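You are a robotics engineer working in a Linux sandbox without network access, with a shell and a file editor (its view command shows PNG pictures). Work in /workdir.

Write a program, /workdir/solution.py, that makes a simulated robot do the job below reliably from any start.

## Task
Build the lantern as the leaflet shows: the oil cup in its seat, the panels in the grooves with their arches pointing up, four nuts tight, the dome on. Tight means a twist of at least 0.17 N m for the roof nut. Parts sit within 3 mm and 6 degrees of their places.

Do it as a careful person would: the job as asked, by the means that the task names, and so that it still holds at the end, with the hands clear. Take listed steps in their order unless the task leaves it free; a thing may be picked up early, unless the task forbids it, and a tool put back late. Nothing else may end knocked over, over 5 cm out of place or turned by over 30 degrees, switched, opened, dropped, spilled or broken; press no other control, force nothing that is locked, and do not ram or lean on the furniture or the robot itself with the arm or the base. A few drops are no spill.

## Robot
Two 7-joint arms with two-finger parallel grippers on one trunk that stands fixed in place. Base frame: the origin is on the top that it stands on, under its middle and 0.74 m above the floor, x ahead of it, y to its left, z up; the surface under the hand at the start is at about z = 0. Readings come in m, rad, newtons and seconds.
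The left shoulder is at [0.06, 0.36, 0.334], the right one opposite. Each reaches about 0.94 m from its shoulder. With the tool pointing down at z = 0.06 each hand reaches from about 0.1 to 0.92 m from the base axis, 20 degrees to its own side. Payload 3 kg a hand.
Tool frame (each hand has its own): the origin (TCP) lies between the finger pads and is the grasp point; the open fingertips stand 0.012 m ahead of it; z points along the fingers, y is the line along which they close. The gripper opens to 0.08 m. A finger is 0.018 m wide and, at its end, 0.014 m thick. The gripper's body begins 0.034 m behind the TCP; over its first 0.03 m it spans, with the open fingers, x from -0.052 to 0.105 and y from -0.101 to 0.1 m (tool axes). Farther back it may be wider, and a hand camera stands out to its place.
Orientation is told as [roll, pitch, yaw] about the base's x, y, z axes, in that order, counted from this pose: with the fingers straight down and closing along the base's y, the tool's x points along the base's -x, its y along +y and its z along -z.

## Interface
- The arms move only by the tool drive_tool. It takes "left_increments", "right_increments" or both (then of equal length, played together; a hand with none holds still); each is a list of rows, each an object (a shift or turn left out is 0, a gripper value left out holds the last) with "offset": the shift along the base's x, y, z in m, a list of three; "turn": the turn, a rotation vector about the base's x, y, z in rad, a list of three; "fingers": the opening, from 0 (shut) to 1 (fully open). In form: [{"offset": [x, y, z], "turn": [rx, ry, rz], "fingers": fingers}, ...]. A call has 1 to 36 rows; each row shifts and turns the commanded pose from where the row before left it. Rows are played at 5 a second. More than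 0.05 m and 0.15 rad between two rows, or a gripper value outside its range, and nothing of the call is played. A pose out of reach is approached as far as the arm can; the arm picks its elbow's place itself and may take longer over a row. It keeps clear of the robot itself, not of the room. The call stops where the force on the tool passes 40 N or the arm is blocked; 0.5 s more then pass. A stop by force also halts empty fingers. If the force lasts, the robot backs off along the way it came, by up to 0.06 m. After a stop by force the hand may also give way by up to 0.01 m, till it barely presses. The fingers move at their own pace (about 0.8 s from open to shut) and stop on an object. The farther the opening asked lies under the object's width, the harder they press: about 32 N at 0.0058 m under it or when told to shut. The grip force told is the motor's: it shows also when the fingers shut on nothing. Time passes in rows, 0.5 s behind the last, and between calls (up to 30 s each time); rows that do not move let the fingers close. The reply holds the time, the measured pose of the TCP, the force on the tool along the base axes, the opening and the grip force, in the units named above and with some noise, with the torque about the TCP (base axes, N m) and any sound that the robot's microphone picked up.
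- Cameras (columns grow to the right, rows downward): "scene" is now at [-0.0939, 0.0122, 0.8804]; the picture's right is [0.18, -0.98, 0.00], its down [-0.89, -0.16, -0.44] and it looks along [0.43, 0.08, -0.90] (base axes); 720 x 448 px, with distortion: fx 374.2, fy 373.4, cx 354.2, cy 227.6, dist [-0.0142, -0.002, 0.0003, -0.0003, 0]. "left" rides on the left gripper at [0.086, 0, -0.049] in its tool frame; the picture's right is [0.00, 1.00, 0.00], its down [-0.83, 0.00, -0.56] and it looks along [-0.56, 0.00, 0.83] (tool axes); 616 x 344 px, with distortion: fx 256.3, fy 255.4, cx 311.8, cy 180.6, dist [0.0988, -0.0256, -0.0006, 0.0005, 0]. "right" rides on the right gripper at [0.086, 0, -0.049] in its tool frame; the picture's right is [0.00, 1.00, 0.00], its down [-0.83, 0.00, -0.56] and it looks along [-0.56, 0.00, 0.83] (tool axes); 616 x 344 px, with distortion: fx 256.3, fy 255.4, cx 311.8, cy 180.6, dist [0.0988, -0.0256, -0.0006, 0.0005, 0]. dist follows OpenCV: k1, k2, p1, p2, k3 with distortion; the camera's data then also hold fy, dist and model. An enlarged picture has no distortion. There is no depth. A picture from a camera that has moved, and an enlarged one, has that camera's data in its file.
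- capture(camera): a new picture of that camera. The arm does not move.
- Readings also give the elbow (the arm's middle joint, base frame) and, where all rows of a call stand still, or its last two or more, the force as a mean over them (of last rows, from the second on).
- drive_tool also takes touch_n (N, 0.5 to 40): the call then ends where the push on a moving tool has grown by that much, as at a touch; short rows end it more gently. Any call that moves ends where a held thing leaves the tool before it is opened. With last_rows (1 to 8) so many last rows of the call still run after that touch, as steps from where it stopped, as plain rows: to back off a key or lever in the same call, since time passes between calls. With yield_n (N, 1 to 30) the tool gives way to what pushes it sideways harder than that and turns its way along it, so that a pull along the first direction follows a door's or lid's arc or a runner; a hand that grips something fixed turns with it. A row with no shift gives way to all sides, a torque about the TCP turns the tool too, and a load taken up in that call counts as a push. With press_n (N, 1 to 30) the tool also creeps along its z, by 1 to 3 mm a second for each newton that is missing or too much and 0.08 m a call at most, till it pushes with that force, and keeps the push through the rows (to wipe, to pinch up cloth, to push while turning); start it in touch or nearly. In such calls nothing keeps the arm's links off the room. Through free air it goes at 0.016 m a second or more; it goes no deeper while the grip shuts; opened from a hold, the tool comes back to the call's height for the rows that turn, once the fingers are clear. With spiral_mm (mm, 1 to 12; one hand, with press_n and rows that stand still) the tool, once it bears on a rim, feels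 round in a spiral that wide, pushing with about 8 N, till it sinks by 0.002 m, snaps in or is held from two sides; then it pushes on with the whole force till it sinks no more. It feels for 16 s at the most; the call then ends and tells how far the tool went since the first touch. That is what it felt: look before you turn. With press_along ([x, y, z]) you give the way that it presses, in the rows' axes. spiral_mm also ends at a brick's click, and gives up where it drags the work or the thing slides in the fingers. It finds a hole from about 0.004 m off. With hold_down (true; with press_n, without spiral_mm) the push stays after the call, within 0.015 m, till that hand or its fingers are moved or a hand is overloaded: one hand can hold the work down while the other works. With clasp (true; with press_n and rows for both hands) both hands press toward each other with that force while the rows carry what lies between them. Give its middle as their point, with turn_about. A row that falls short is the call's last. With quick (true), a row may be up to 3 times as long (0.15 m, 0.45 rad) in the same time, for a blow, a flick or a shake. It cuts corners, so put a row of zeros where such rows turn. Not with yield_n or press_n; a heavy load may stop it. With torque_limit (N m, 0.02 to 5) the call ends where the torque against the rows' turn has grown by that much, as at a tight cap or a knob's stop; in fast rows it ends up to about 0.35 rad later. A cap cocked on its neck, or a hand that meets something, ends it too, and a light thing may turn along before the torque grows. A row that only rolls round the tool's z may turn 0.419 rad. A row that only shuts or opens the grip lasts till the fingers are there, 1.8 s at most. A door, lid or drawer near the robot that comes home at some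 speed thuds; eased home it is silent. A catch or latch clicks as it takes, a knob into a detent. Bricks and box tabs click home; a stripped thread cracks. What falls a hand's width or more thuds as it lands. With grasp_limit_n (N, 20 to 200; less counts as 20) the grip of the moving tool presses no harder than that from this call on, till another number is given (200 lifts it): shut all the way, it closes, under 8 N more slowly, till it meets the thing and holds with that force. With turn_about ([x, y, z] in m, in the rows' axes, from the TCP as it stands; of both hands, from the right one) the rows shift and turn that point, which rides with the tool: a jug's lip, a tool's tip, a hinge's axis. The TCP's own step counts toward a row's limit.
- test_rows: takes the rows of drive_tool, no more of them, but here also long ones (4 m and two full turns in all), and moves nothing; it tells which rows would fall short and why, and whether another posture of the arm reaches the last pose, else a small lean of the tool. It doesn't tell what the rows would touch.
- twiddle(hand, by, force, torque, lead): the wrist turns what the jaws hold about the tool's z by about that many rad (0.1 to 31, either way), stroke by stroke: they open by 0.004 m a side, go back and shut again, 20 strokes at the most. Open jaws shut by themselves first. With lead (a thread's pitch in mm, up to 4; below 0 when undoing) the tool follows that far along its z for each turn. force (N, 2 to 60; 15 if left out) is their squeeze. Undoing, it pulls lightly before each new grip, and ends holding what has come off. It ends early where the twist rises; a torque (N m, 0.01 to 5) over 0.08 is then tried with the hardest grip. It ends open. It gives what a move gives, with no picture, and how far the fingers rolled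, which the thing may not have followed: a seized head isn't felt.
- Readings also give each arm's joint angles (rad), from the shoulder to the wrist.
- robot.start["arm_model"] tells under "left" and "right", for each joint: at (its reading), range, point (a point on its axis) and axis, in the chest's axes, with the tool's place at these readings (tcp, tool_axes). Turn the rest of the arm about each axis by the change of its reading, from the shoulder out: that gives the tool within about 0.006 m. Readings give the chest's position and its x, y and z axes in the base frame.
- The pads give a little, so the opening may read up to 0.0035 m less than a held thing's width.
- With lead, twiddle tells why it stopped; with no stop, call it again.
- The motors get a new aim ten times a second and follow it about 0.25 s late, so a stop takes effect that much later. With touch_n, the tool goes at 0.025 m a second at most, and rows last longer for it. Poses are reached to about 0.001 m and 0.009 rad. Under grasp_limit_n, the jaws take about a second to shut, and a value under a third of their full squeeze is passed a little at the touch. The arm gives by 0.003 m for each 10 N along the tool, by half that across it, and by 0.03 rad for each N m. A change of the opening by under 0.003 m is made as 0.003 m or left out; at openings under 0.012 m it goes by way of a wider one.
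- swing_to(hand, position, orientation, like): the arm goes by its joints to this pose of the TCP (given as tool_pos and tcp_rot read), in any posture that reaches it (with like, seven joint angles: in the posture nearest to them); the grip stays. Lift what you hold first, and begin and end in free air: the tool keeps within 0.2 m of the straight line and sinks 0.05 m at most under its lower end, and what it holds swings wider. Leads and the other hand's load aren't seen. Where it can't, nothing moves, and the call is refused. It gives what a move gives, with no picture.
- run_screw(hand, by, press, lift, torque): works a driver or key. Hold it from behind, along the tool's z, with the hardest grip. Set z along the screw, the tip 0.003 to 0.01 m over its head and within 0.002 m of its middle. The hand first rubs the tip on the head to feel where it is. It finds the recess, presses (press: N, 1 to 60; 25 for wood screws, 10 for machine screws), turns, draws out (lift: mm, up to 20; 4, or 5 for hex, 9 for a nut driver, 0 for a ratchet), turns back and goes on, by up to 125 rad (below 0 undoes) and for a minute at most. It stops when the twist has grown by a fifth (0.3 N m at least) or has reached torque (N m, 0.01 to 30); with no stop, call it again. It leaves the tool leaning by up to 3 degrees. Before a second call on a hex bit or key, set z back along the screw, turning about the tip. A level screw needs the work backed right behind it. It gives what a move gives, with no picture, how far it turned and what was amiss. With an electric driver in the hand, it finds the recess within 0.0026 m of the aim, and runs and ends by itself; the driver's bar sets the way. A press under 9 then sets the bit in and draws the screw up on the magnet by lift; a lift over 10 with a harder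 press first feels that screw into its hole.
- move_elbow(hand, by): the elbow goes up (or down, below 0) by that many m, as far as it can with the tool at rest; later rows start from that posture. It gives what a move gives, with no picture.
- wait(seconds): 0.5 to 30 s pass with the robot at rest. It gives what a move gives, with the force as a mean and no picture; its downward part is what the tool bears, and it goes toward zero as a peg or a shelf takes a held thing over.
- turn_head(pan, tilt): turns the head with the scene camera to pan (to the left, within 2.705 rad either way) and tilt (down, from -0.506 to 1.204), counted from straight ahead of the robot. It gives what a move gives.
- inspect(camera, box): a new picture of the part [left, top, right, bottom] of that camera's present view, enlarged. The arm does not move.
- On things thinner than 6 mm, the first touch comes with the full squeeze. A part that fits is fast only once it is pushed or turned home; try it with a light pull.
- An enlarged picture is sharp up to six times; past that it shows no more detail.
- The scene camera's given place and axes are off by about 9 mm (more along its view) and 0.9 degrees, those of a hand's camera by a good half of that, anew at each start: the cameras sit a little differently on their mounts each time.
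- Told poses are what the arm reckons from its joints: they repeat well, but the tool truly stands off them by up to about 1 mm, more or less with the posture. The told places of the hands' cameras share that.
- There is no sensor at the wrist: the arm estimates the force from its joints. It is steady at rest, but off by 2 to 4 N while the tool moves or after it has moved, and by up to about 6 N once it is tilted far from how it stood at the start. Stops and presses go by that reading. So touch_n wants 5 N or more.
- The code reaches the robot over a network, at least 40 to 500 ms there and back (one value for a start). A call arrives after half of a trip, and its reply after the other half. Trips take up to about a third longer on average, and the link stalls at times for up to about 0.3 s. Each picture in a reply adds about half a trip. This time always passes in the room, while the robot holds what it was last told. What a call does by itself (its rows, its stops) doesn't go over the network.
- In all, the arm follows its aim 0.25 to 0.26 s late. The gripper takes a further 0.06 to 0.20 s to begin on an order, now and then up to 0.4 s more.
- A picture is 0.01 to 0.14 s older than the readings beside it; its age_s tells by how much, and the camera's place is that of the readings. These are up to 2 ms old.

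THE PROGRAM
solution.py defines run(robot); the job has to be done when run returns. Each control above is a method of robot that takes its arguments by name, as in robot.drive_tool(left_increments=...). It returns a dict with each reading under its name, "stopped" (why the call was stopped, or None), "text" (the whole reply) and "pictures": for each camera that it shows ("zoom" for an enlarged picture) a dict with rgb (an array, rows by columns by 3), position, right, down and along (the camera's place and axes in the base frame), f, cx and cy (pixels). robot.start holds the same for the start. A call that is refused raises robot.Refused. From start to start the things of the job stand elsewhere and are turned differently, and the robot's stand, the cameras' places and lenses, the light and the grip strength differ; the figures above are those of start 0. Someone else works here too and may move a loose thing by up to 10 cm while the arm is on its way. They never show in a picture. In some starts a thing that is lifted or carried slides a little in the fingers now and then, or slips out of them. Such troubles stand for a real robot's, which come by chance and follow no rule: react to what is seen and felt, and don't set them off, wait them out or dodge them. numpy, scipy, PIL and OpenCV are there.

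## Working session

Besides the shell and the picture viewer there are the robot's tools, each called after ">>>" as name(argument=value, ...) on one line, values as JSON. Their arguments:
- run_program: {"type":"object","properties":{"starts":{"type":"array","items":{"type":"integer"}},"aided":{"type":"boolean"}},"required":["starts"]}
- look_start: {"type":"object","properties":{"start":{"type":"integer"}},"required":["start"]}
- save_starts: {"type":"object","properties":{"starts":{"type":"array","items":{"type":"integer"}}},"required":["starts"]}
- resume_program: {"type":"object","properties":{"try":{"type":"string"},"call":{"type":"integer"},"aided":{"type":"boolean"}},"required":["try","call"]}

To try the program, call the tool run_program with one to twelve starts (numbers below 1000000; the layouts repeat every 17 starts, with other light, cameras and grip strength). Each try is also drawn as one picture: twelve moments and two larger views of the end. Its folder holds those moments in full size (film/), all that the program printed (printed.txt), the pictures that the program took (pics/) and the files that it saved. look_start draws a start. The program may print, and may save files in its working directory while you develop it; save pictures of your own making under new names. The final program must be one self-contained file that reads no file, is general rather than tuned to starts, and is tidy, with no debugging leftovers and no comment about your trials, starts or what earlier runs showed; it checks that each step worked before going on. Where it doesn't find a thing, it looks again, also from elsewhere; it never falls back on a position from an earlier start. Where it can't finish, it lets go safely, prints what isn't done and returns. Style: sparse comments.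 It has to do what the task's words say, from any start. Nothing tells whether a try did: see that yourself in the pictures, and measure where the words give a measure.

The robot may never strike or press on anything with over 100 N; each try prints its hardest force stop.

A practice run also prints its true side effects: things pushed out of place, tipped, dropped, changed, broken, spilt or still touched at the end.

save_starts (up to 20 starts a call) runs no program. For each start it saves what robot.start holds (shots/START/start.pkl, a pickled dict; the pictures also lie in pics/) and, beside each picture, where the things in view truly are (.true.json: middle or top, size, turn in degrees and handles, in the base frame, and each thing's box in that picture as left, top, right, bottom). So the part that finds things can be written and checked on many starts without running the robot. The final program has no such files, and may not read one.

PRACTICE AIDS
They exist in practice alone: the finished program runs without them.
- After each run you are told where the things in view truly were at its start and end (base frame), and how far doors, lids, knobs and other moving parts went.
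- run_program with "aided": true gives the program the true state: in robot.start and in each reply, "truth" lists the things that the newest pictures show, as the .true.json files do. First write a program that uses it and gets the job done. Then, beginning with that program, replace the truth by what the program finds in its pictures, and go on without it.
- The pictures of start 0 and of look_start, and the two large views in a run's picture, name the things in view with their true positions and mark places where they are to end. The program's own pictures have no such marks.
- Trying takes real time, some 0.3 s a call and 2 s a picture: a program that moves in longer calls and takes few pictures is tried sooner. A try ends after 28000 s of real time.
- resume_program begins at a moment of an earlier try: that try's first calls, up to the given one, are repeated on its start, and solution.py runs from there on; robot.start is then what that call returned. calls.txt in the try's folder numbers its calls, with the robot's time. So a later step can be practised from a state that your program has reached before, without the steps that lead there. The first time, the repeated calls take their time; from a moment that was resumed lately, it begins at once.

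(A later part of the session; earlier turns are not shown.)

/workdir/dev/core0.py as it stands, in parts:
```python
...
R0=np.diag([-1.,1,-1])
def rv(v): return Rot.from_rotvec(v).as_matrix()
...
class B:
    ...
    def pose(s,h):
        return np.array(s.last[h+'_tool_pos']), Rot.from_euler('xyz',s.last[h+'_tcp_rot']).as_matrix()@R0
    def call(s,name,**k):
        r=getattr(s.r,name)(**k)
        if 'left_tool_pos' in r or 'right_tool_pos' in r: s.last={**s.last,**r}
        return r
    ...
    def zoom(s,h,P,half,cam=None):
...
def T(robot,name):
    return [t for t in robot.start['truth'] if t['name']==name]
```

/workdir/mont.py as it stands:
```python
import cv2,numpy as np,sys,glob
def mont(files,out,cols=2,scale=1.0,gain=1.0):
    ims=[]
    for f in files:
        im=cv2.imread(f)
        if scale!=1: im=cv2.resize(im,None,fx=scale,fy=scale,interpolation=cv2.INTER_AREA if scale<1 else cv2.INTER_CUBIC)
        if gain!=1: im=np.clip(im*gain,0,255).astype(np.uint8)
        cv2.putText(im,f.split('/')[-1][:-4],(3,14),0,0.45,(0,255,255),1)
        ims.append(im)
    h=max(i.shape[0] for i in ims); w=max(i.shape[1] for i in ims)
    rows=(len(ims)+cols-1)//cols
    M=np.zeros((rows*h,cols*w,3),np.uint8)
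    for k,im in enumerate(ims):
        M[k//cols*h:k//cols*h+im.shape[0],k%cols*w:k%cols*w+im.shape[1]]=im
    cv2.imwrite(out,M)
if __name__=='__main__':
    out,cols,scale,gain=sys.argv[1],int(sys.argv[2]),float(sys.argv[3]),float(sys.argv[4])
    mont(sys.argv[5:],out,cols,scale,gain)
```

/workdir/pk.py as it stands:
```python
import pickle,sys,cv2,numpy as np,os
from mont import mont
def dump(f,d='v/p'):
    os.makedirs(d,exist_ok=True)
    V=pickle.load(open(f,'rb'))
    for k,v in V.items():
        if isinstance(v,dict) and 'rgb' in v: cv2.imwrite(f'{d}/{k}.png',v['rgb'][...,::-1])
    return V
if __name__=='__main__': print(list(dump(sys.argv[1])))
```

View /workdir/v/a.png

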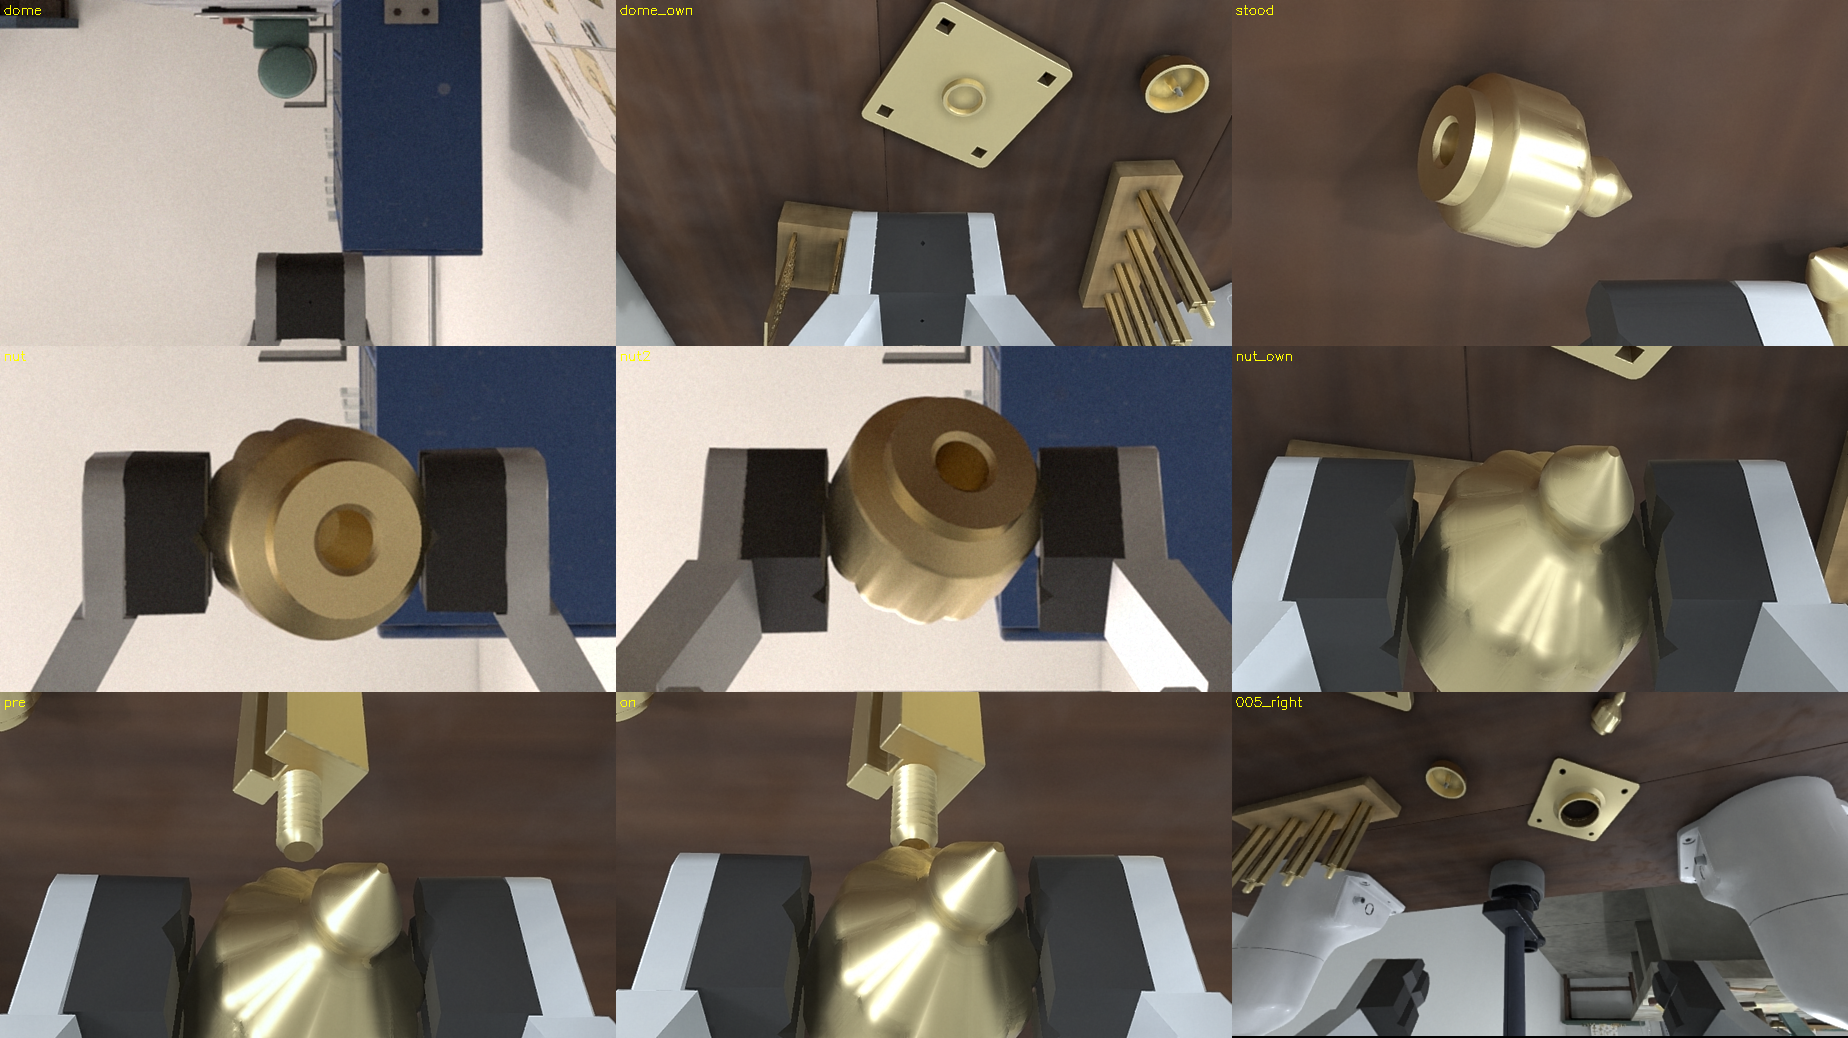

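```bash
cd /workdir; cut -c1-220 runs/008_start2/calls.txt | head -45; python3 - <<'E'
import pickle
s=pickle.load(open('shots/2/start.pkl','rb'))
import json,glob
for f in glob.glob('shots/2/pics/*scene.true.json'):
    d=json.load(open(f)); 
    for t in (d if isinstance(d,list) else d.get('things',d)): print({k:v for k,v in t.items() if k!='box'})
E
```

```text
1 3.0 s drive_tool
2 6.5 s drive_tool
3 8.5 s drive_tool
4 8.6 s capture
5 11.4 s drive_tool
6 13.6 s drive_tool
7 14.5 s drive_tool
8 15.2 s drive_tool
9 16.4 s drive_tool
10 17.1 s drive_tool
11 19.3 s drive_tool
12 19.3 s inspect
13 21.5 s drive_tool
14 21.6 s inspect
15 23.6 s drive_tool
16 26.3 s drive_tool
17 27.8 s drive_tool
18 28.8 s drive_tool
19 29.9 s drive_tool
20 30.8 s drive_tool
21 34.6 s drive_tool
22 36.7 s drive_tool
23 38.7 s drive_tool
24 39.9 s drive_tool
25 41.1 s drive_tool
26 41.1 s capture
27 45.3 s drive_tool
28 46.5 s drive_tool
29 48.6 s drive_tool
30 48.6 s capture
31 50.0 s drive_tool
32 51.0 s drive_tool
33 53.8 s drive_tool
34 53.9 s capture
35 54.0 s inspect
36 55.7 s drive_tool
37 57.3 s drive_tool
38 58.2 s drive_tool
39 59.7 s drive_tool
40 60.5 s drive_tool
41 63.5 s drive_tool
42 64.8 s drive_tool
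43 66.0 s drive_tool
44 66.8 s drive_tool
45 70.4 s drive_tool
{'name': 'lantern base', 'centre': [0.37, 0.021, 0.009], 'size': [0.11, 0.11, 0.018], 'yaw': -120.0, 'tilt': 0, 'foot_top_z': [0.0, 0.018]}
{'name': 'oil cup', 'centre': [0.232, 0.004, 0.013], 'size': [0.04, 0.04, 0.026], 'yaw': -139.0, 'tilt': 0, 'foot_top_z': [0.0, 0.026]}
{'name': 'lantern roof', 'centre': [0.147, -0.131, 0.009], 'size': [0.11, 0.11, 0.018], 'yaw': 147.0, 'tilt': 0, 'foot_top_z': [0.0, 0.018]}
{'name': 'grooved post', 'centre': [0.207, 0.276, 0.064], 'size': [0.014, 0.014, 0.115], 'yaw': -87.0, 'tilt': 0, 'foot_top_z': [0.006, 0.121]}
{'name': 'pierced panel', 'centre': [0.399, 0.226, 0.052], 'size': [0.074, 0.002, 0.091], 'yaw': -101.0, 'tilt': 2, 'foot_top_z': [0.006, 0.097]}
{'name': 'grooved post', 'centre': [0.21, 0.224, 0.064], 'size': [0.014, 0.014, 0.115], 'yaw': -87.0, 'tilt': 0, 'foot_top_z': [0.006, 0.121]}
{'name': 'pierced panel', 'centre': [0.438, 0.219, 0.052], 'size': [0.074, 0.002, 0.091], 'yaw': -101.0, 'tilt': 2, 'foot_top_z': [0.006, 0.097]}
{'name': 'grooved post', 'centre': [0.213, 0.172, 0.064], 'size': [0.014, 0.014, 0.115], 'yaw': -87.0, 'tilt': 0, 'foot_top_z': [0.006, 0.121]}
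{'name': 'pierced panel', 'centre': [0.478, 0.211, 0.052], 'size': [0.074, 0.002, 0.091], 'yaw': -101.0, 'tilt': 2, 'foot_top_z': [0.006, 0.097]}
{'name': 'grooved post', 'centre': [0.215, 0.12, 0.064], 'size': [0.014, 0.014, 0.115], 'yaw': -87.0, 'tilt': 0, 'foot_top_z': [0.006, 0.121]}
{'name': 'pierced panel', 'centre': [0.517, 0.203, 0.052], 'size': [0.074, 0.002, 0.091], 'yaw': -101.0, 'tilt': 2, 'foot_top_z': [0.006, 0.097]}
{'name': 'lantern dome', 'centre': [0.261, -0.355, 0.039], 'size': [0.057, 0.057, 0.078], 'yaw': 115.0, 'tilt': 0, 'foot_top_z': [0.0, 0.078]}
{'name': 'roof nut', 'centre': [0.439, -0.155, 0.012], 'size': [0.025, 0.025, 0.033], 'yaw': -175.0, 'tilt': 93, 'foot_top_z': [-0.001, 0.026]}
{'name': 'roof nut', 'centre': [0.375, -0.227, 0.012], 'size': [0.025, 0.025, 0.033], 'yaw': 148.0, 'tilt': 93, 'foot_top_z': [-0.001, 0.026]}
{'name': 'roof nut', 'centre': [0.25, -0.445, 0.012], 'size': [0.025, 0.025, 0.033], 'yaw': -139.0, 'tilt': 93, 'foot_top_z': [-0.001, 0.026]}
{'name': 'roof nut', 'centre': [0.259, -0.171, 0.012], 'size': [0.025, 0.025, 0.033], 'yaw': -44.0, 'tilt': 93, 'foot_top_z': [-0.001, 0.026]}
```

View /workdir/runs/008_start2/film.png

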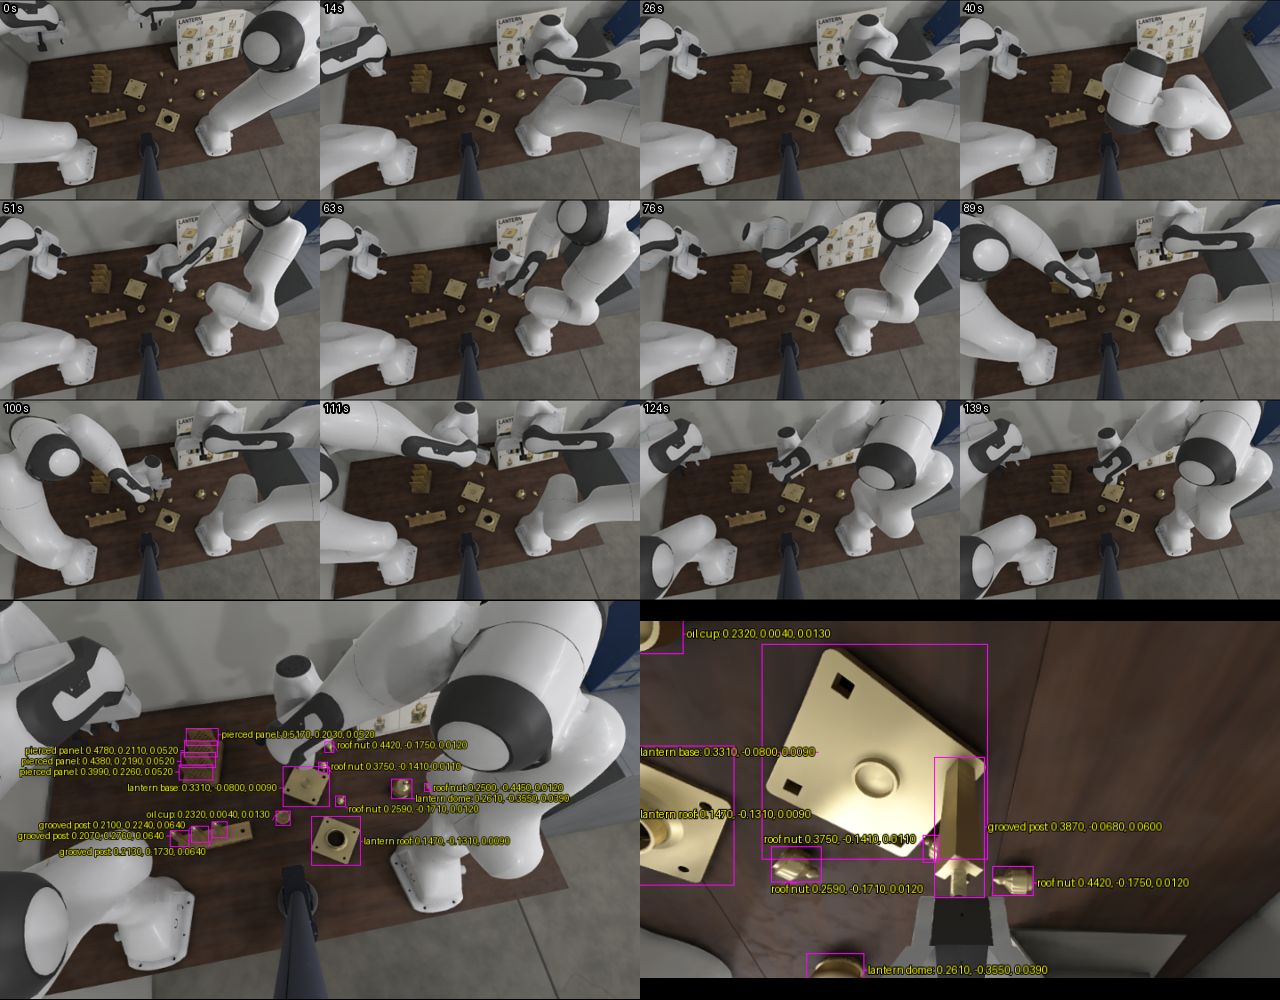

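```bash
cd /workdir; python3 - <<'E'
import pickle,json,glob
import numpy as np
s=pickle.load(open('shots/2/start.pkl','rb'))
print([k for k in s]); m=s['arm_model']; print(type(m), m.keys()); print(m['right'])
for i in range(17):
    s=pickle.load(open(f'shots/{i}/start.pkl','rb'))
    p=s['pictures']['left']; 
    from scipy.spatial.transform import Rotation as Rot
    R=Rot.from_euler('xyz',s['left_tcp_rot']).as_matrix()@np.diag([-1.,1,-1])
    print(i,s['left_tool_pos'],s['right_tool_pos'],s['left_tcp_rot'],s['right_tcp_rot'],np.round(R.T@(np.array(p['position'])-s['left_tool_pos']),3),np.round(R.T@p['along'],2),round(p['f']),p['rgb'].shape[:2],s['chest position'], s['pictures']['scene']['rgb'].shape[:2],round(s['pictures']['scene']['f']))
E
python3 mont.py v/a.png 5 0.5 1 $(for i in $(seq 0 16); do echo shots/$i/pics/000_scene.png; done)
```

```text
['stopped', 'text', 't', 'left_tool_pos', 'left_tcp_rot', 'left_contact_force', 'left_wrist_torque', 'left_opening', 'left_grasp_force', 'left_joint angles', 'left_elbow', 'right_tool_pos', 'right_tcp_rot', 'right_contact_force', 'right_wrist_torque', 'right_opening', 'right_grasp_force', 'right_joint angles', 'right_elbow', 'chest position', 'chest axes', 'head pan, tilt', 'pictures', 'arm_model']
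<class 'dict'> dict_keys(['left', 'right'])
{'at': [0.40352, -0.04957, 0.09687, 2.13017, 0.00541, 1.06081, 0.49724], 'range': [[-2.86234, 2.86234], [-1.72788, 1.72788], [-2.86234, 2.86234], [0.10472, 3.03687], [-2.86234, 2.86234], [-0.57596, 3.12414], [-3.64774, 2.07694]], 'point': [[0.06, -0.36, 0.0], [0.06, -0.36, 0.0], [0.0456, -0.3661, 0.3156], [0.1179, -0.3266, 0.3197], [0.4476, -0.1471, 0.2042], [0.4476, -0.1471, 0.2042], [0.5249, -0.1051, 0.0972]], 'axis': [[0.0, 0.0, 1.0], [-0.3926, 0.9197, 0.0], [-0.0455, -0.0194, 0.9988], [-0.4796, 0.8775, -0.0048], [0.7669, 0.4164, -0.4883], [-0.4773, 0.8788, -0.0001], [-0.0001, -0.0002, -1.0]], 'slides': [False, False, False, False, False, False, False], 'tcp': [0.5249, -0.1051, -0.0028], 'tool_axes': [[-1.0, -0.0003, 0.0001], [-0.0003, 1.0, -0.0002], [-0.0001, -0.0002, -1.0]]}
0 [0.3396, 0.4255, 0.2958] [0.6011, 0.1183, 0.2742] [0.0, 0.0, 0.0] [0.0, 0.0, 0.0] [ 0.087 -0.    -0.049] [-0.56 -0.    0.83] 256 (344, 616) [-0.0, -0.0, 0.3338] (448, 720) 374
1 [0.3397, 0.51, 0.2946] [0.5546, 0.0778, 0.3106] [0.0, 0.002, -0.003] [0.0, 0.0, 0.0] [ 0.086  0.001 -0.049] [-0.56 -0.    0.83] 256 (344, 616) [-0.0001, 0.0, 0.334] (448, 720) 314
2 [0.5574, 0.3747, 0.265] [0.5251, -0.105, 0.3311] [0.0, 0.0, 0.0] [0.0, 0.0, 0.0] [ 0.086 -0.001 -0.049] [-0.56 -0.    0.83] 256 (344, 616) [-0.0001, -0.0002, 0.334] (448, 720) 366
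3 [0.6242, 0.2404, 0.2515] [0.5147, -0.2272, 0.2921] [0.0, 0.002, 0.0] [0.0, 0.0, 0.0] [ 0.087 -0.001 -0.049] [-0.56 -0.    0.83] 256 (344, 616) [-0.0001, 0.0, 0.3342] (448, 720) 385
4 [0.4634, 0.4864, 0.3281] [0.6501, -0.0447, 0.2623] [0.0, 0.0, 0.002] [0.002, 0.0, 0.0] [ 0.087 -0.001 -0.049] [-0.56  0.    0.83] 256 (344, 616) [0.0001, -0.0001, 0.3339] (448, 720) 336
5 [0.5572, 0.2119, 0.2935] [0.5752, -0.3403, 0.3097] [0.0, 0.0, 0.0] [0.0, 0.002, 0.002] [ 0.087  0.    -0.049] [-0.56  0.    0.83] 256 (344, 616) [0.0, 0.0, 0.334] (448, 720) 305
6 [0.4703, 0.4989, 0.3478] [0.5557, 0.0656, 0.279] [0.0, 0.0, 0.0] [0.0, 0.0, 0.0] [ 0.085 -0.001 -0.049] [-0.56 -0.    0.83] 256 (344, 616) [-0.0002, -0.0, 0.334] (448, 720) 358
7 [0.6348, 0.1885, 0.302] [0.5399, -0.3661, 0.3036] [0.0, 0.002, 0.0] [0.0, 0.0, 0.0] [ 0.084 -0.001 -0.047] [-0.56  0.    0.83] 256 (344, 616) [0.0001, 0.0, 0.3341] (448, 720) 305
8 [0.5001, 0.2009, 0.3304] [0.5602, -0.1844, 0.3346] [0.0, 0.0, 0.0] [0.0, 0.0, 0.0] [ 0.086  0.001 -0.049] [-0.56  0.    0.83] 256 (344, 616) [0.0, -0.0001, 0.3341] (448, 720) 390
9 [0.5958, 0.2844, 0.2488] [0.6809, -0.1382, 0.3413] [0.0, 0.002, 0.0] [0.0, 0.0, 0.002] [ 0.087 -0.001 -0.049] [-0.56  0.    0.83] 256 (344, 616) [0.0001, -0.0, 0.3339] (448, 720) 378
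10 [0.5438, 0.265, 0.3199] [0.583, -0.2446, 0.2811] [0.0, 0.0, 0.0] [0.0, 0.0, 0.0] [ 0.086  0.001 -0.049] [-0.56  0.    0.83] 256 (344, 616) [0.0002, -0.0001, 0.3341] (448, 720) 299
11 [0.589, 0.3047, 0.2971] [0.578, -0.166, 0.2481] [-0.001, 0.0, 0.002] [0.0, 0.002, -0.002] [ 0.085  0.    -0.049] [-0.56  0.    0.83] 256 (344, 616) [-0.0001, -0.0, 0.3342] (448, 720) 354
12 [0.5744, 0.2289, 0.3293] [0.6104, -0.2169, 0.2468] [0.0, 0.0, 0.0] [0.0, -0.002, 0.002] [ 0.087  0.    -0.049] [-0.56  0.    0.83] 256 (344, 616) [-0.0, -0.0, 0.334] (448, 720) 309
13 [0.4599, 0.5057, 0.348] [0.5525, 0.0906, 0.349] [0.0, 0.0, 0.0] [0.002, -0.002, -0.002] [ 0.085  0.001 -0.049] [-0.56 -0.    0.83] 256 (344, 616) [0.0001, 0.0001, 0.3339] (448, 720) 350
14 [0.5689, -0.0093, 0.2746] [0.4948, -0.4145, 0.3382] [0.0, 0.0, 0.0] [-0.002, -0.002, 0.0] [ 0.087  0.    -0.049] [-0.56  0.    0.83] 256 (344, 616) [0.0, 0.0, 0.3338] (448, 720) 388
15 [0.4889, 0.4606, 0.2957] [0.5378, -0.0606, 0.2591] [0.0, 0.0, 0.0] [0.0, 0.0, 0.0] [ 0.087  0.    -0.049] [-0.56 -0.    0.83] 256 (344, 616) [0.0002, 0.0001, 0.3342] (448, 720) 296
16 [0.4486, 0.4999, 0.3135] [0.5435, -0.0622, 0.3318] [0.0, 0.0, 0.0] [0.0, 0.0, 0.0] [ 0.087  0.    -0.049] [-0.56 -0.    0.83] 256 (344, 616) [-0.0, -0.0001, 0.3338] (448, 720) 305
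```

View /workdir/v/a.png

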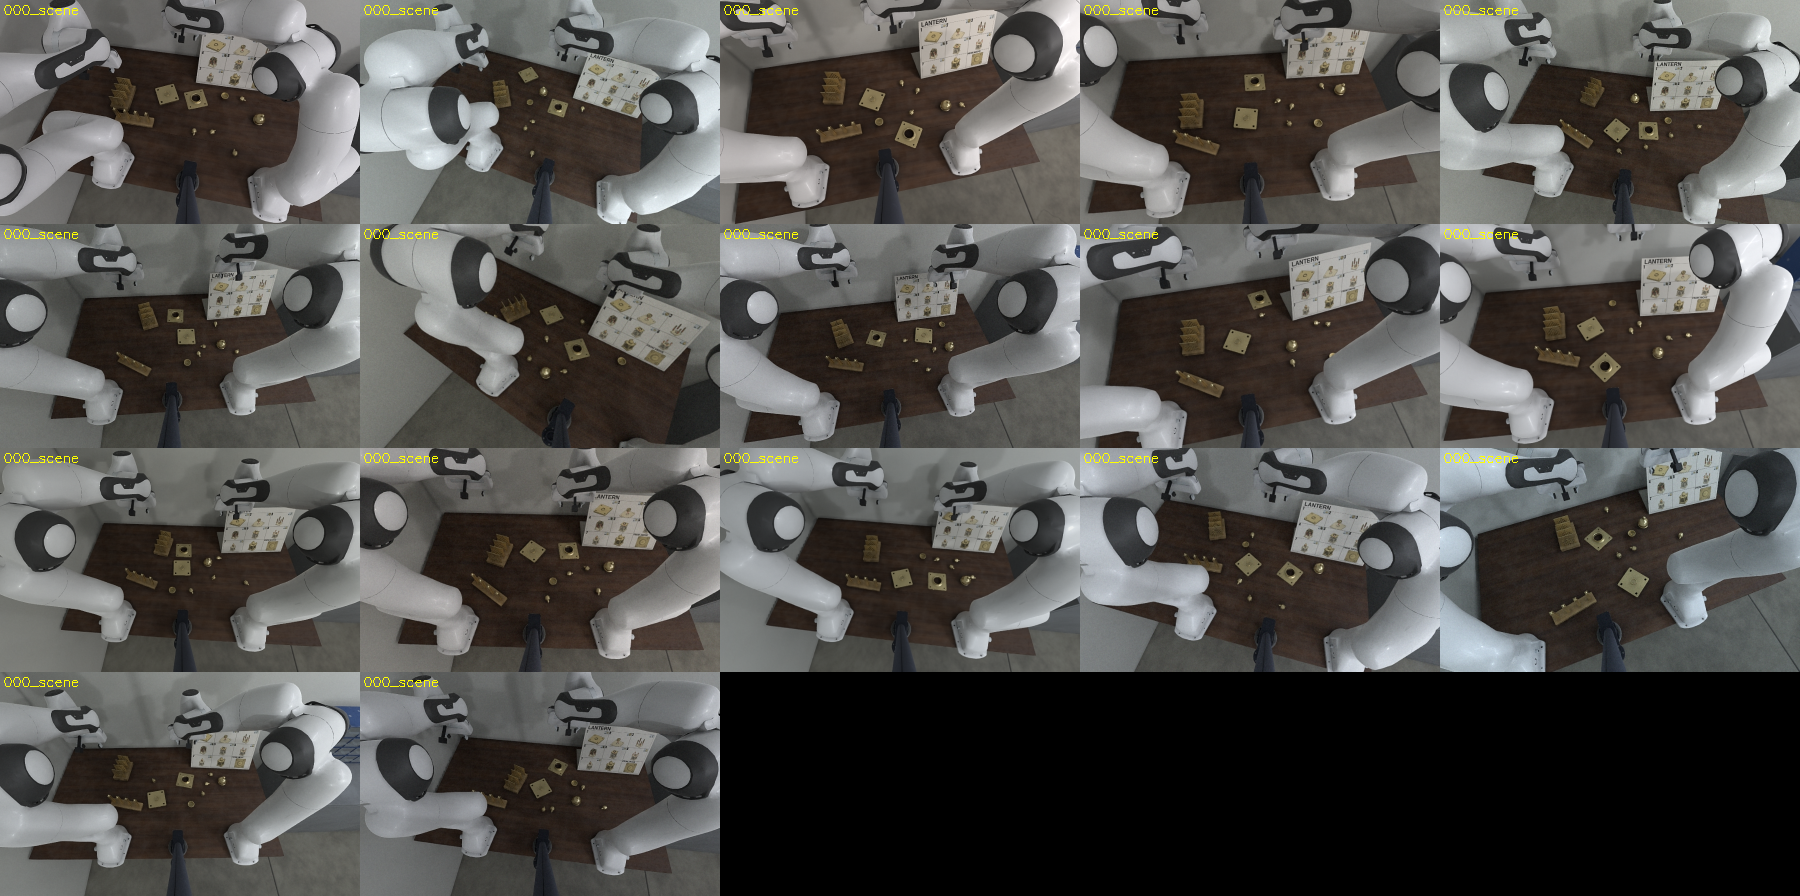

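```bash
cd /workdir; cat > dev/e7.py <<'E'
import pickle
def run(robot):
    b=B(robot); out={}
    def fk(h,q):
        m=robot.start['arm_model'][h]; R=np.eye(3); t=np.zeros(3)
        for p,a,d in zip(m['point'],m['axis'],np.array(q)-m['at']):
            r=rv(np.array(a)/np.linalg.norm(a)*d); t=t+R@(p-r@p); R=R@r
        return R@m['tcp']+t+robot.start['chest position'], R@np.array(m['tool_axes']).T
    def swing(h,q):
        p,R=fk(h,q); t=b.last['t']
        r=b.call('swing_to',hand=h,position=list(p),orientation=list(Rot.from_matrix(R@R0).as_euler('xyz')),like=list(q))
        print(h,round(r['t']-t,1),np.round(np.array(r[h+'_joint angles'])-q,3),r['stopped'])
    def keep(name,r,cam,h):
        out[name]=dict(r['pictures'][cam],pose=b.pose(h),opening=b.last[h+'_opening'],truth=r.get('truth'),q={k:b.last[k+'_joint angles'] for k in('left','right')})
    b.call('drive_tool',left_increments=[{'offset':[-.01,0,.04]}]*3,right_increments=[{'offset':[-.01,0,.04]}]*3)
    for h,s in(('left',1),('right',-1)): swing(h,[0,-.75,0,2.,0,np.pi-1.25,0])
    seen=[]
    for h,s in(('left',1),('right',-1)):
        keep(h+'_open',robot.inspect(camera=h,box=[130,130,486,330]),'zoom',h)
        b.call('drive_tool',**{h+'_increments':[{'fingers':0}]})
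        keep(h+'_shut',robot.inspect(camera=h,box=[208,170,408,282]),'zoom',h)
        b.call('drive_tool',**{h+'_increments':[{'fingers':1}]})
        for k,a in enumerate((0,np.pi,np.pi/2)):
            swing(h,[0,-.75,0,2.,0,np.pi-1.25,s*a])
            r=robot.capture(camera=h); keep(f'{h}{k}',r,h,h)
            if k:
                for t in r['truth']:
                    c=np.array(t['centre']); nm=t['name']
                    if 'leaf' in nm or any(n==nm and np.linalg.norm(c-p)<(.2 if 'post' in nm or 'panel' in nm else .01) for n,p in seen) or c[1]*s<(.4 if k==1 else -.05): continue
                    if 'post' in nm or 'panel' in nm: c=np.mean([u['centre'] for u in r['truth'] if u['name']==nm],0)
                    try: keep(f'z{len(seen)}_{h}',b.zoom(h,c,.14 if 'post' in nm or 'panel' in nm else .1),'zoom',h); seen.append((nm,c))
                    except robot.Refused as e: print(e)
    pickle.dump(out,open('views.pkl','wb'))
E
cat dev/core0.py dev/e7.py > solution.py
```

```text
(no output)
```

>>> run_program(starts=[2,18,31,42], aided=true)

```text
start 2: the program ran to its end; ended at 35 s after 38 calls; force stops 0; side effects: none; picture: runs/009_start2/film.png
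truly, at the start (base frame, m): lantern base middle [0.37, 0.021, 0.009], turned -120.0 degrees; oil cup middle [0.232, 0.004, 0.013], turned -139.0 degrees; lantern roof middle [0.147, -0.131, 0.009], turned 147.0 degrees; grooved post middle [0.207, 0.276, 0.064], turned -87.0 degrees; pierced panel middle [0.399, 0.226, 0.052], turned -101.0 degrees; grooved post middle [0.21, 0.224, 0.064], turned -87.0 degrees; pierced panel middle [0.438, 0.219, 0.052], turned -101.0 degrees; grooved post middle [0.213, 0.172, 0.064], turned -87.0 degrees; pierced panel middle [0.478, 0.211, 0.052], turned -101.0 degrees; grooved post middle [0.215, 0.12, 0.064], turned -87.0 degrees; pierced panel middle [0.517, 0.203, 0.052], turned -101.0 degrees; lantern dome middle [0.261, -0.355, 0.039], turned 115.0 degrees; roof nut middle [0.439, -0.155, 0.012], turned -175.0 degrees; roof nut middle [0.375, -0.227, 0.012], turned 148.0 degrees; roof nut middle [0.25, -0.445, 0.012], turned -139.0 degrees; roof nut middle [0.259, -0.171, 0.012], turned -44.0 degrees
truly, at the end (base frame, m): lantern base middle [0.37, 0.021, 0.009], turned -120.0 degrees; oil cup middle [0.232, 0.004, 0.013], turned -139.0 degrees; lantern roof middle [0.147, -0.131, 0.009], turned 147.0 degrees; grooved post middle [0.207, 0.276, 0.064], turned -87.0 degrees; pierced panel middle [0.399, 0.226, 0.052], turned -101.0 degrees; grooved post middle [0.21, 0.224, 0.064], turned -87.0 degrees; pierced panel middle [0.438, 0.219, 0.052], turned -101.0 degrees; grooved post middle [0.213, 0.172, 0.064], turned -87.0 degrees; pierced panel middle [0.478, 0.211, 0.052], turned -101.0 degrees; grooved post middle [0.215, 0.12, 0.064], turned -87.0 degrees; pierced panel middle [0.517, 0.203, 0.052], turned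 -101.0 degrees; lantern dome middle [0.261, -0.355, 0.039], turned 115.0 degrees; roof nut middle [0.439, -0.155, 0.012], turned -175.0 degrees; roof nut middle [0.375, -0.227, 0.012], turned 148.0 degrees; roof nut middle [0.25, -0.445, 0.012], turned -139.0 degrees; roof nut middle [0.259, -0.171, 0.012], turned -44.0 degrees
left 1.7 [-0.01  -0.002  0.005  0.002  0.003 -0.004 -0.005] None
right 2.4 [ 0.002  0.003 -0.002 -0.002  0.     0.    -0.002] None
left 0.7 [-0.01   0.     0.005  0.     0.003  0.    -0.005] None
left 4.3 [ 1.096 -0.205 -0.445 -0.035 -0.407  0.152 -5.654] None
left 6.3 [-0.005 -0.002  0.003  0.002  0.003 -0.002 -0.002] None
-187 is not a number from 0 to 344
-207 is not a number from 0 to 344
-1 is not a number from 0 to 344
-1 is not a number from 0 to 344
-1 is not a number from 0 to 344
-1 is not a number from 0 to 344
right 0.8 [ 0.002  0.    -0.002  0.     0.     0.002 -0.003] None
right 5.1 [-0.002  0.     0.002  0.    -0.002  0.    -0.   ] None
right 3.1 [ 0.03   0.001 -0.014 -0.002 -0.01   0.003  0.016] None

start 18: the program ran to its end; ended at 44 s after 34 calls; force stops 0; side effects: none; picture: runs/009_start18/film.png
truly, at the start (base frame, m): lantern base middle [0.611, 0.323, 0.009], turned -41.0 degrees; oil cup middle [0.39, 0.227, 0.013], turned 31.0 degrees; lantern roof middle [0.424, 0.047, 0.009], turned -91.0 degrees; grooved post middle [0.207, 0.602, 0.064], turned -80.0 degrees; pierced panel middle [0.325, 0.388, 0.052], turned -58.0 degrees; grooved post middle [0.216, 0.551, 0.064], turned -80.0 degrees; pierced panel middle [0.359, 0.409, 0.052], turned -58.0 degrees; grooved post middle [0.224, 0.5, 0.064], turned -80.0 degrees; pierced panel middle [0.393, 0.43, 0.052], turned -58.0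 degrees; grooved post middle [0.233, 0.449, 0.064], turned -80.0 degrees; pierced panel middle [0.427, 0.451, 0.052], turned -58.0 degrees; lantern dome middle [0.5, 0.173, 0.039], turned -172.0 degrees; roof nut middle [0.46, -0.103, 0.012], turned -175.0 degrees; roof nut middle [0.274, 0.168, 0.012], turned 99.0 degrees; roof nut middle [0.22, 0.192, 0.012], turned 13.0 degrees; roof nut middle [0.087, 0.101, 0.012], turned -175.0 degrees
truly, at the end (base frame, m): lantern base middle [0.611, 0.323, 0.009], turned -41.0 degrees; oil cup middle [0.39, 0.227, 0.013], turned 31.0 degrees; lantern roof middle [0.424, 0.047, 0.009], turned -91.0 degrees; grooved post middle [0.207, 0.602, 0.064], turned -80.0 degrees; pierced panel middle [0.325, 0.388, 0.052], turned -58.0 degrees; grooved post middle [0.216, 0.551, 0.064], turned -80.0 degrees; pierced panel middle [0.359, 0.409, 0.052], turned -58.0 degrees; grooved post middle [0.224, 0.5, 0.064], turned -80.0 degrees; pierced panel middle [0.393, 0.43, 0.052], turned -58.0 degrees; grooved post middle [0.233, 0.449, 0.064], turned -80.0 degrees; pierced panel middle [0.427, 0.451, 0.052], turned -58.0 degrees; lantern dome middle [0.5, 0.173, 0.039], turned -172.0 degrees; roof nut middle [0.46, -0.103, 0.012], turned -175.0 degrees; roof nut middle [0.274, 0.168, 0.012], turned 99.0 degrees; roof nut middle [0.22, 0.192, 0.012], turned 13.0 degrees; roof nut middle [0.087, 0.101, 0.012], turned -175.0 degrees
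left 1.9 [ 0.     0.001  0.    -0.002  0.     0.     0.   ] None
right 3.0 [ 0.     0.     0.002  0.002 -0.003 -0.002  0.   ] None
left 1.1 [0. 0. 0. 0. 0. 0. 0.] None
left 4.9 [ 1.084 -0.198 -0.443 -0.037 -0.398  0.152 -5.659] None
left 7.9 [ 0.003  0.    -0.002  0.002 -0.002 -0.002  0.   ] None
-158 is not a number from 0 to 344
-39 is not a number from 0 to 344
-39 is not a number from 0 to 344
-20 is not a number from 0 to 344
-106 is not a number from 0 to 344
right 1.0 [ 0.     0.003  0.    -0.002  0.002  0.002  0.   ] None
right 5.7 [-0.003  0.     0.002  0.002  0.    -0.002 -0.   ] None
right 3.6 [ 0.024  0.001 -0.01   0.    -0.01   0.002  0.018] None

start 31: the program ran to its end; ended at 40 s after 40 calls; force stops 0; side effects: none; picture: runs/009_start31/film.png
truly, at the start (base frame, m): lantern base middle [0.183, -0.181, 0.009], turned -144.0 degrees; oil cup middle [0.434, -0.272, 0.013], turned 2.0 degrees; lantern roof middle [0.479, -0.1, 0.009], turned -152.0 degrees; grooved post middle [0.142, 0.188, 0.064], turned -78.0 degrees; pierced panel middle [0.486, 0.052, 0.052], turned -90.0 degrees; grooved post middle [0.153, 0.137, 0.064], turned -78.0 degrees; pierced panel middle [0.526, 0.052, 0.052], turned -90.0 degrees; grooved post middle [0.164, 0.086, 0.064], turned -78.0 degrees; pierced panel middle [0.566, 0.052, 0.052], turned -90.0 degrees; grooved post middle [0.175, 0.036, 0.064], turned -78.0 degrees; pierced panel middle [0.606, 0.051, 0.052], turned -90.0 degrees; lantern dome middle [0.478, -0.358, 0.039], turned 13.0 degrees; roof nut middle [0.641, -0.202, 0.012], turned 175.0 degrees; roof nut middle [0.354, -0.248, 0.012], turned 54.0 degrees; roof nut middle [0.343, -0.165, 0.012], turned 12.0 degrees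; roof nut middle [0.334, -0.51, 0.012], turned 137.0 degrees
truly, at the end (base frame, m): lantern base middle [0.183, -0.181, 0.009], turned -144.0 degrees; oil cup middle [0.434, -0.272, 0.013], turned 2.0 degrees; lantern roof middle [0.479, -0.1, 0.009], turned -152.0 degrees; grooved post middle [0.142, 0.188, 0.064], turned -78.0 degrees; pierced panel middle [0.486, 0.052, 0.052], turned -90.0 degrees; grooved post middle [0.153, 0.137, 0.064], turned -78.0 degrees; pierced panel middle [0.526, 0.052, 0.052], turned -90.0 degrees; grooved post middle [0.164, 0.086, 0.064], turned -78.0 degrees; pierced panel middle [0.566, 0.052, 0.052], turned -90.0 degrees; grooved post middle [0.175, 0.036, 0.064], turned -78.0 degrees; pierced panel middle [0.606, 0.051, 0.052], turned -90.0 degrees; lantern dome middle [0.478, -0.358, 0.039], turned 13.0 degrees; roof nut middle [0.641, -0.202, 0.012], turned 175.0 degrees; roof nut middle [0.354, -0.248, 0.012], turned 54.0 degrees; roof nut middle [0.343, -0.165, 0.012], turned 12.0 degrees; roof nut middle [0.334, -0.51, 0.012], turned 137.0 degrees
left 2.2 [ 0.003  0.001 -0.002  0.    -0.002  0.002 -0.003] None
right 1.8 [ 0.    -0.002  0.     0.004  0.    -0.004  0.   ] None
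left 0.9 [ 0.003  0.001  0.    -0.002 -0.002  0.002 -0.002] None
left 4.9 [ 0.269 -0.06  -0.106 -0.009 -0.103  0.042 -4.051] stopped (left hand): the arm was blocked (forearm on something outside); the commanded pose is now the measured one
left 4.6 [ 0.002  0.003 -0.002 -0.002  0.002  0.002  0.   ] None
-86 is not a number from 0 to 344
-151 is not a number from 0 to 344
-86 is not a number from 0 to 344
-151 is not a number from 0 to 344
-86 is not a number from 0 to 344
-151 is not a number from 0 to 344
-86 is not a number from 0 to 344
-151 is not a number from 0 to 344
right 0.9 [ 0.     0.001 -0.002  0.     0.     0.    -0.002] None
right 5.6 [ 0.005  0.    -0.002  0.    -0.002  0.     0.004] None
right 3.8 [ 0.024  0.001 -0.012  0.    -0.009  0.002  0.012] None

start 42: the program ran to its end; ended at 44 s after 37 calls; force stops 0; side effects: none; picture: runs/009_start42/film.png
truly, at the start (base frame, m): lantern base middle [0.354, 0.011, 0.009], turned -28.0 degrees; lantern roof middle [0.596, -0.147, 0.009], turned 100.0 degrees; grooved post middle [0.212, 0.265, 0.064], turned -120.0 degrees; pierced panel middle [0.344, 0.226, 0.052], turned -94.0 degrees; grooved post middle [0.186, 0.221, 0.064], turned -120.0 degrees; pierced panel middle [0.384, 0.223, 0.052], turned -94.0 degrees; grooved post middle [0.16, 0.176, 0.064], turned -120.0 degrees; pierced panel middle [0.424, 0.221, 0.052], turned -94.0 degrees; grooved post middle [0.134, 0.131, 0.064], turned -120.0 degrees; pierced panel middle [0.463, 0.218, 0.052], turned -94.0 degrees; lantern dome middle [0.279, -0.246, 0.039], turned 98.0 degrees; roof nut middle [0.383, -0.407, 0.012], turned -91.0 degrees; roof nut middle [0.367, -0.463, 0.012], turned -60.0 degrees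; roof nut middle [0.193, -0.229, 0.012], turned -176.0 degrees; roof nut middle [0.485, -0.141, 0.012], turned -72.0 degrees; panel rack middle [0.402, 0.222, 0.011], turned -94.0 degrees
truly, at the end (base frame, m): lantern base middle [0.354, 0.011, 0.009], turned -28.0 degrees; oil cup middle [0.184, -0.42, 0.013], turned 14.0 degrees; lantern roof middle [0.596, -0.147, 0.009], turned 100.0 degrees; grooved post middle [0.212, 0.265, 0.064], turned -120.0 degrees; pierced panel middle [0.344, 0.226, 0.052], turned -94.0 degrees; grooved post middle [0.186, 0.221, 0.064], turned -120.0 degrees; pierced panel middle [0.384, 0.223, 0.052], turned -94.0 degrees; grooved post middle [0.16, 0.176, 0.064], turned -120.0 degrees; pierced panel middle [0.424, 0.221, 0.052], turned -94.0 degrees; grooved post middle [0.134, 0.131, 0.064], turned -120.0 degrees; pierced panel middle [0.463, 0.218, 0.052], turned -94.0 degrees; lantern dome middle [0.279, -0.246, 0.039], turned 98.0 degrees; roof nut middle [0.383, -0.407, 0.012], turned -91.0 degrees; roof nut middle [0.367, -0.463, 0.012], turned -60.0 degrees; roof nut middle [0.193, -0.229, 0.012], turned -176.0 degrees; roof nut middle [0.485, -0.141, 0.012], turned -72.0 degrees
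left 2.0 [ 0.    -0.002  0.     0.002  0.    -0.004 -0.002] None
right 2.3 [ 0.002  0.     0.    -0.002  0.     0.002  0.   ] None
left 1.1 [ 0.     0.001  0.002 -0.002 -0.002  0.    -0.002] None
left 5.4 [ 0.838 -0.144 -0.351 -0.024 -0.318  0.106 -5.366] stopped (left hand): the arm was blocked (forearm on something outside); the commanded pose is now the measured one
left 6.5 [ 0.     0.     0.     0.     0.    -0.004  0.   ] None
-199 is not a number from 0 to 344
-3 is not a number from 0 to 344
-3 is not a number from 0 to 344
-3 is not a number from 0 to 344
-3 is not a number from 0 to 344
right 1.0 [ 0.002  0.001  0.    -0.002  0.     0.002  0.   ] None
right 5.6 [-0.002  0.     0.002  0.     0.     0.    -0.   ] None
right 5.0 [ 0.026  0.    -0.012  0.    -0.01  -0.002  0.016] None
```

```bash
cd /workdir; python3 - <<'E'
import pickle
for i in (2,5,14):
    s=pickle.load(open(f'shots/{i}/start.pkl','rb')); print(s['arm_model']['left']['range'][-1],s['arm_model']['right']['range'][-1])
E
rm v/p/*; python3 pk.py runs/009_start42/views.pkl; python3 mont.py v/a.png 3 1 1 v/p/left_open.png v/p/left_shut.png v/p/right_open.png v/p/left0.png v/p/left2.png v/p/right0.png v/p/right1.png v/p/right2.png v/p/z5_*.png
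```

```text
[-3.64774, 2.07694] [-3.64774, 2.07694]
[-3.64774, 2.07694] [-3.64774, 2.07694]
[-3.64774, 2.07694] [-3.64774, 2.07694]
['left_open', 'left_shut', 'left0', 'left1', 'left2', 'z0_left', 'right_open', 'right_shut', 'right0', 'right1', 'z1_right', 'z2_right', 'z3_right', 'right2', 'z4_right', 'z5_right', 'z6_right', 'z7_right', 'z8_right']
```

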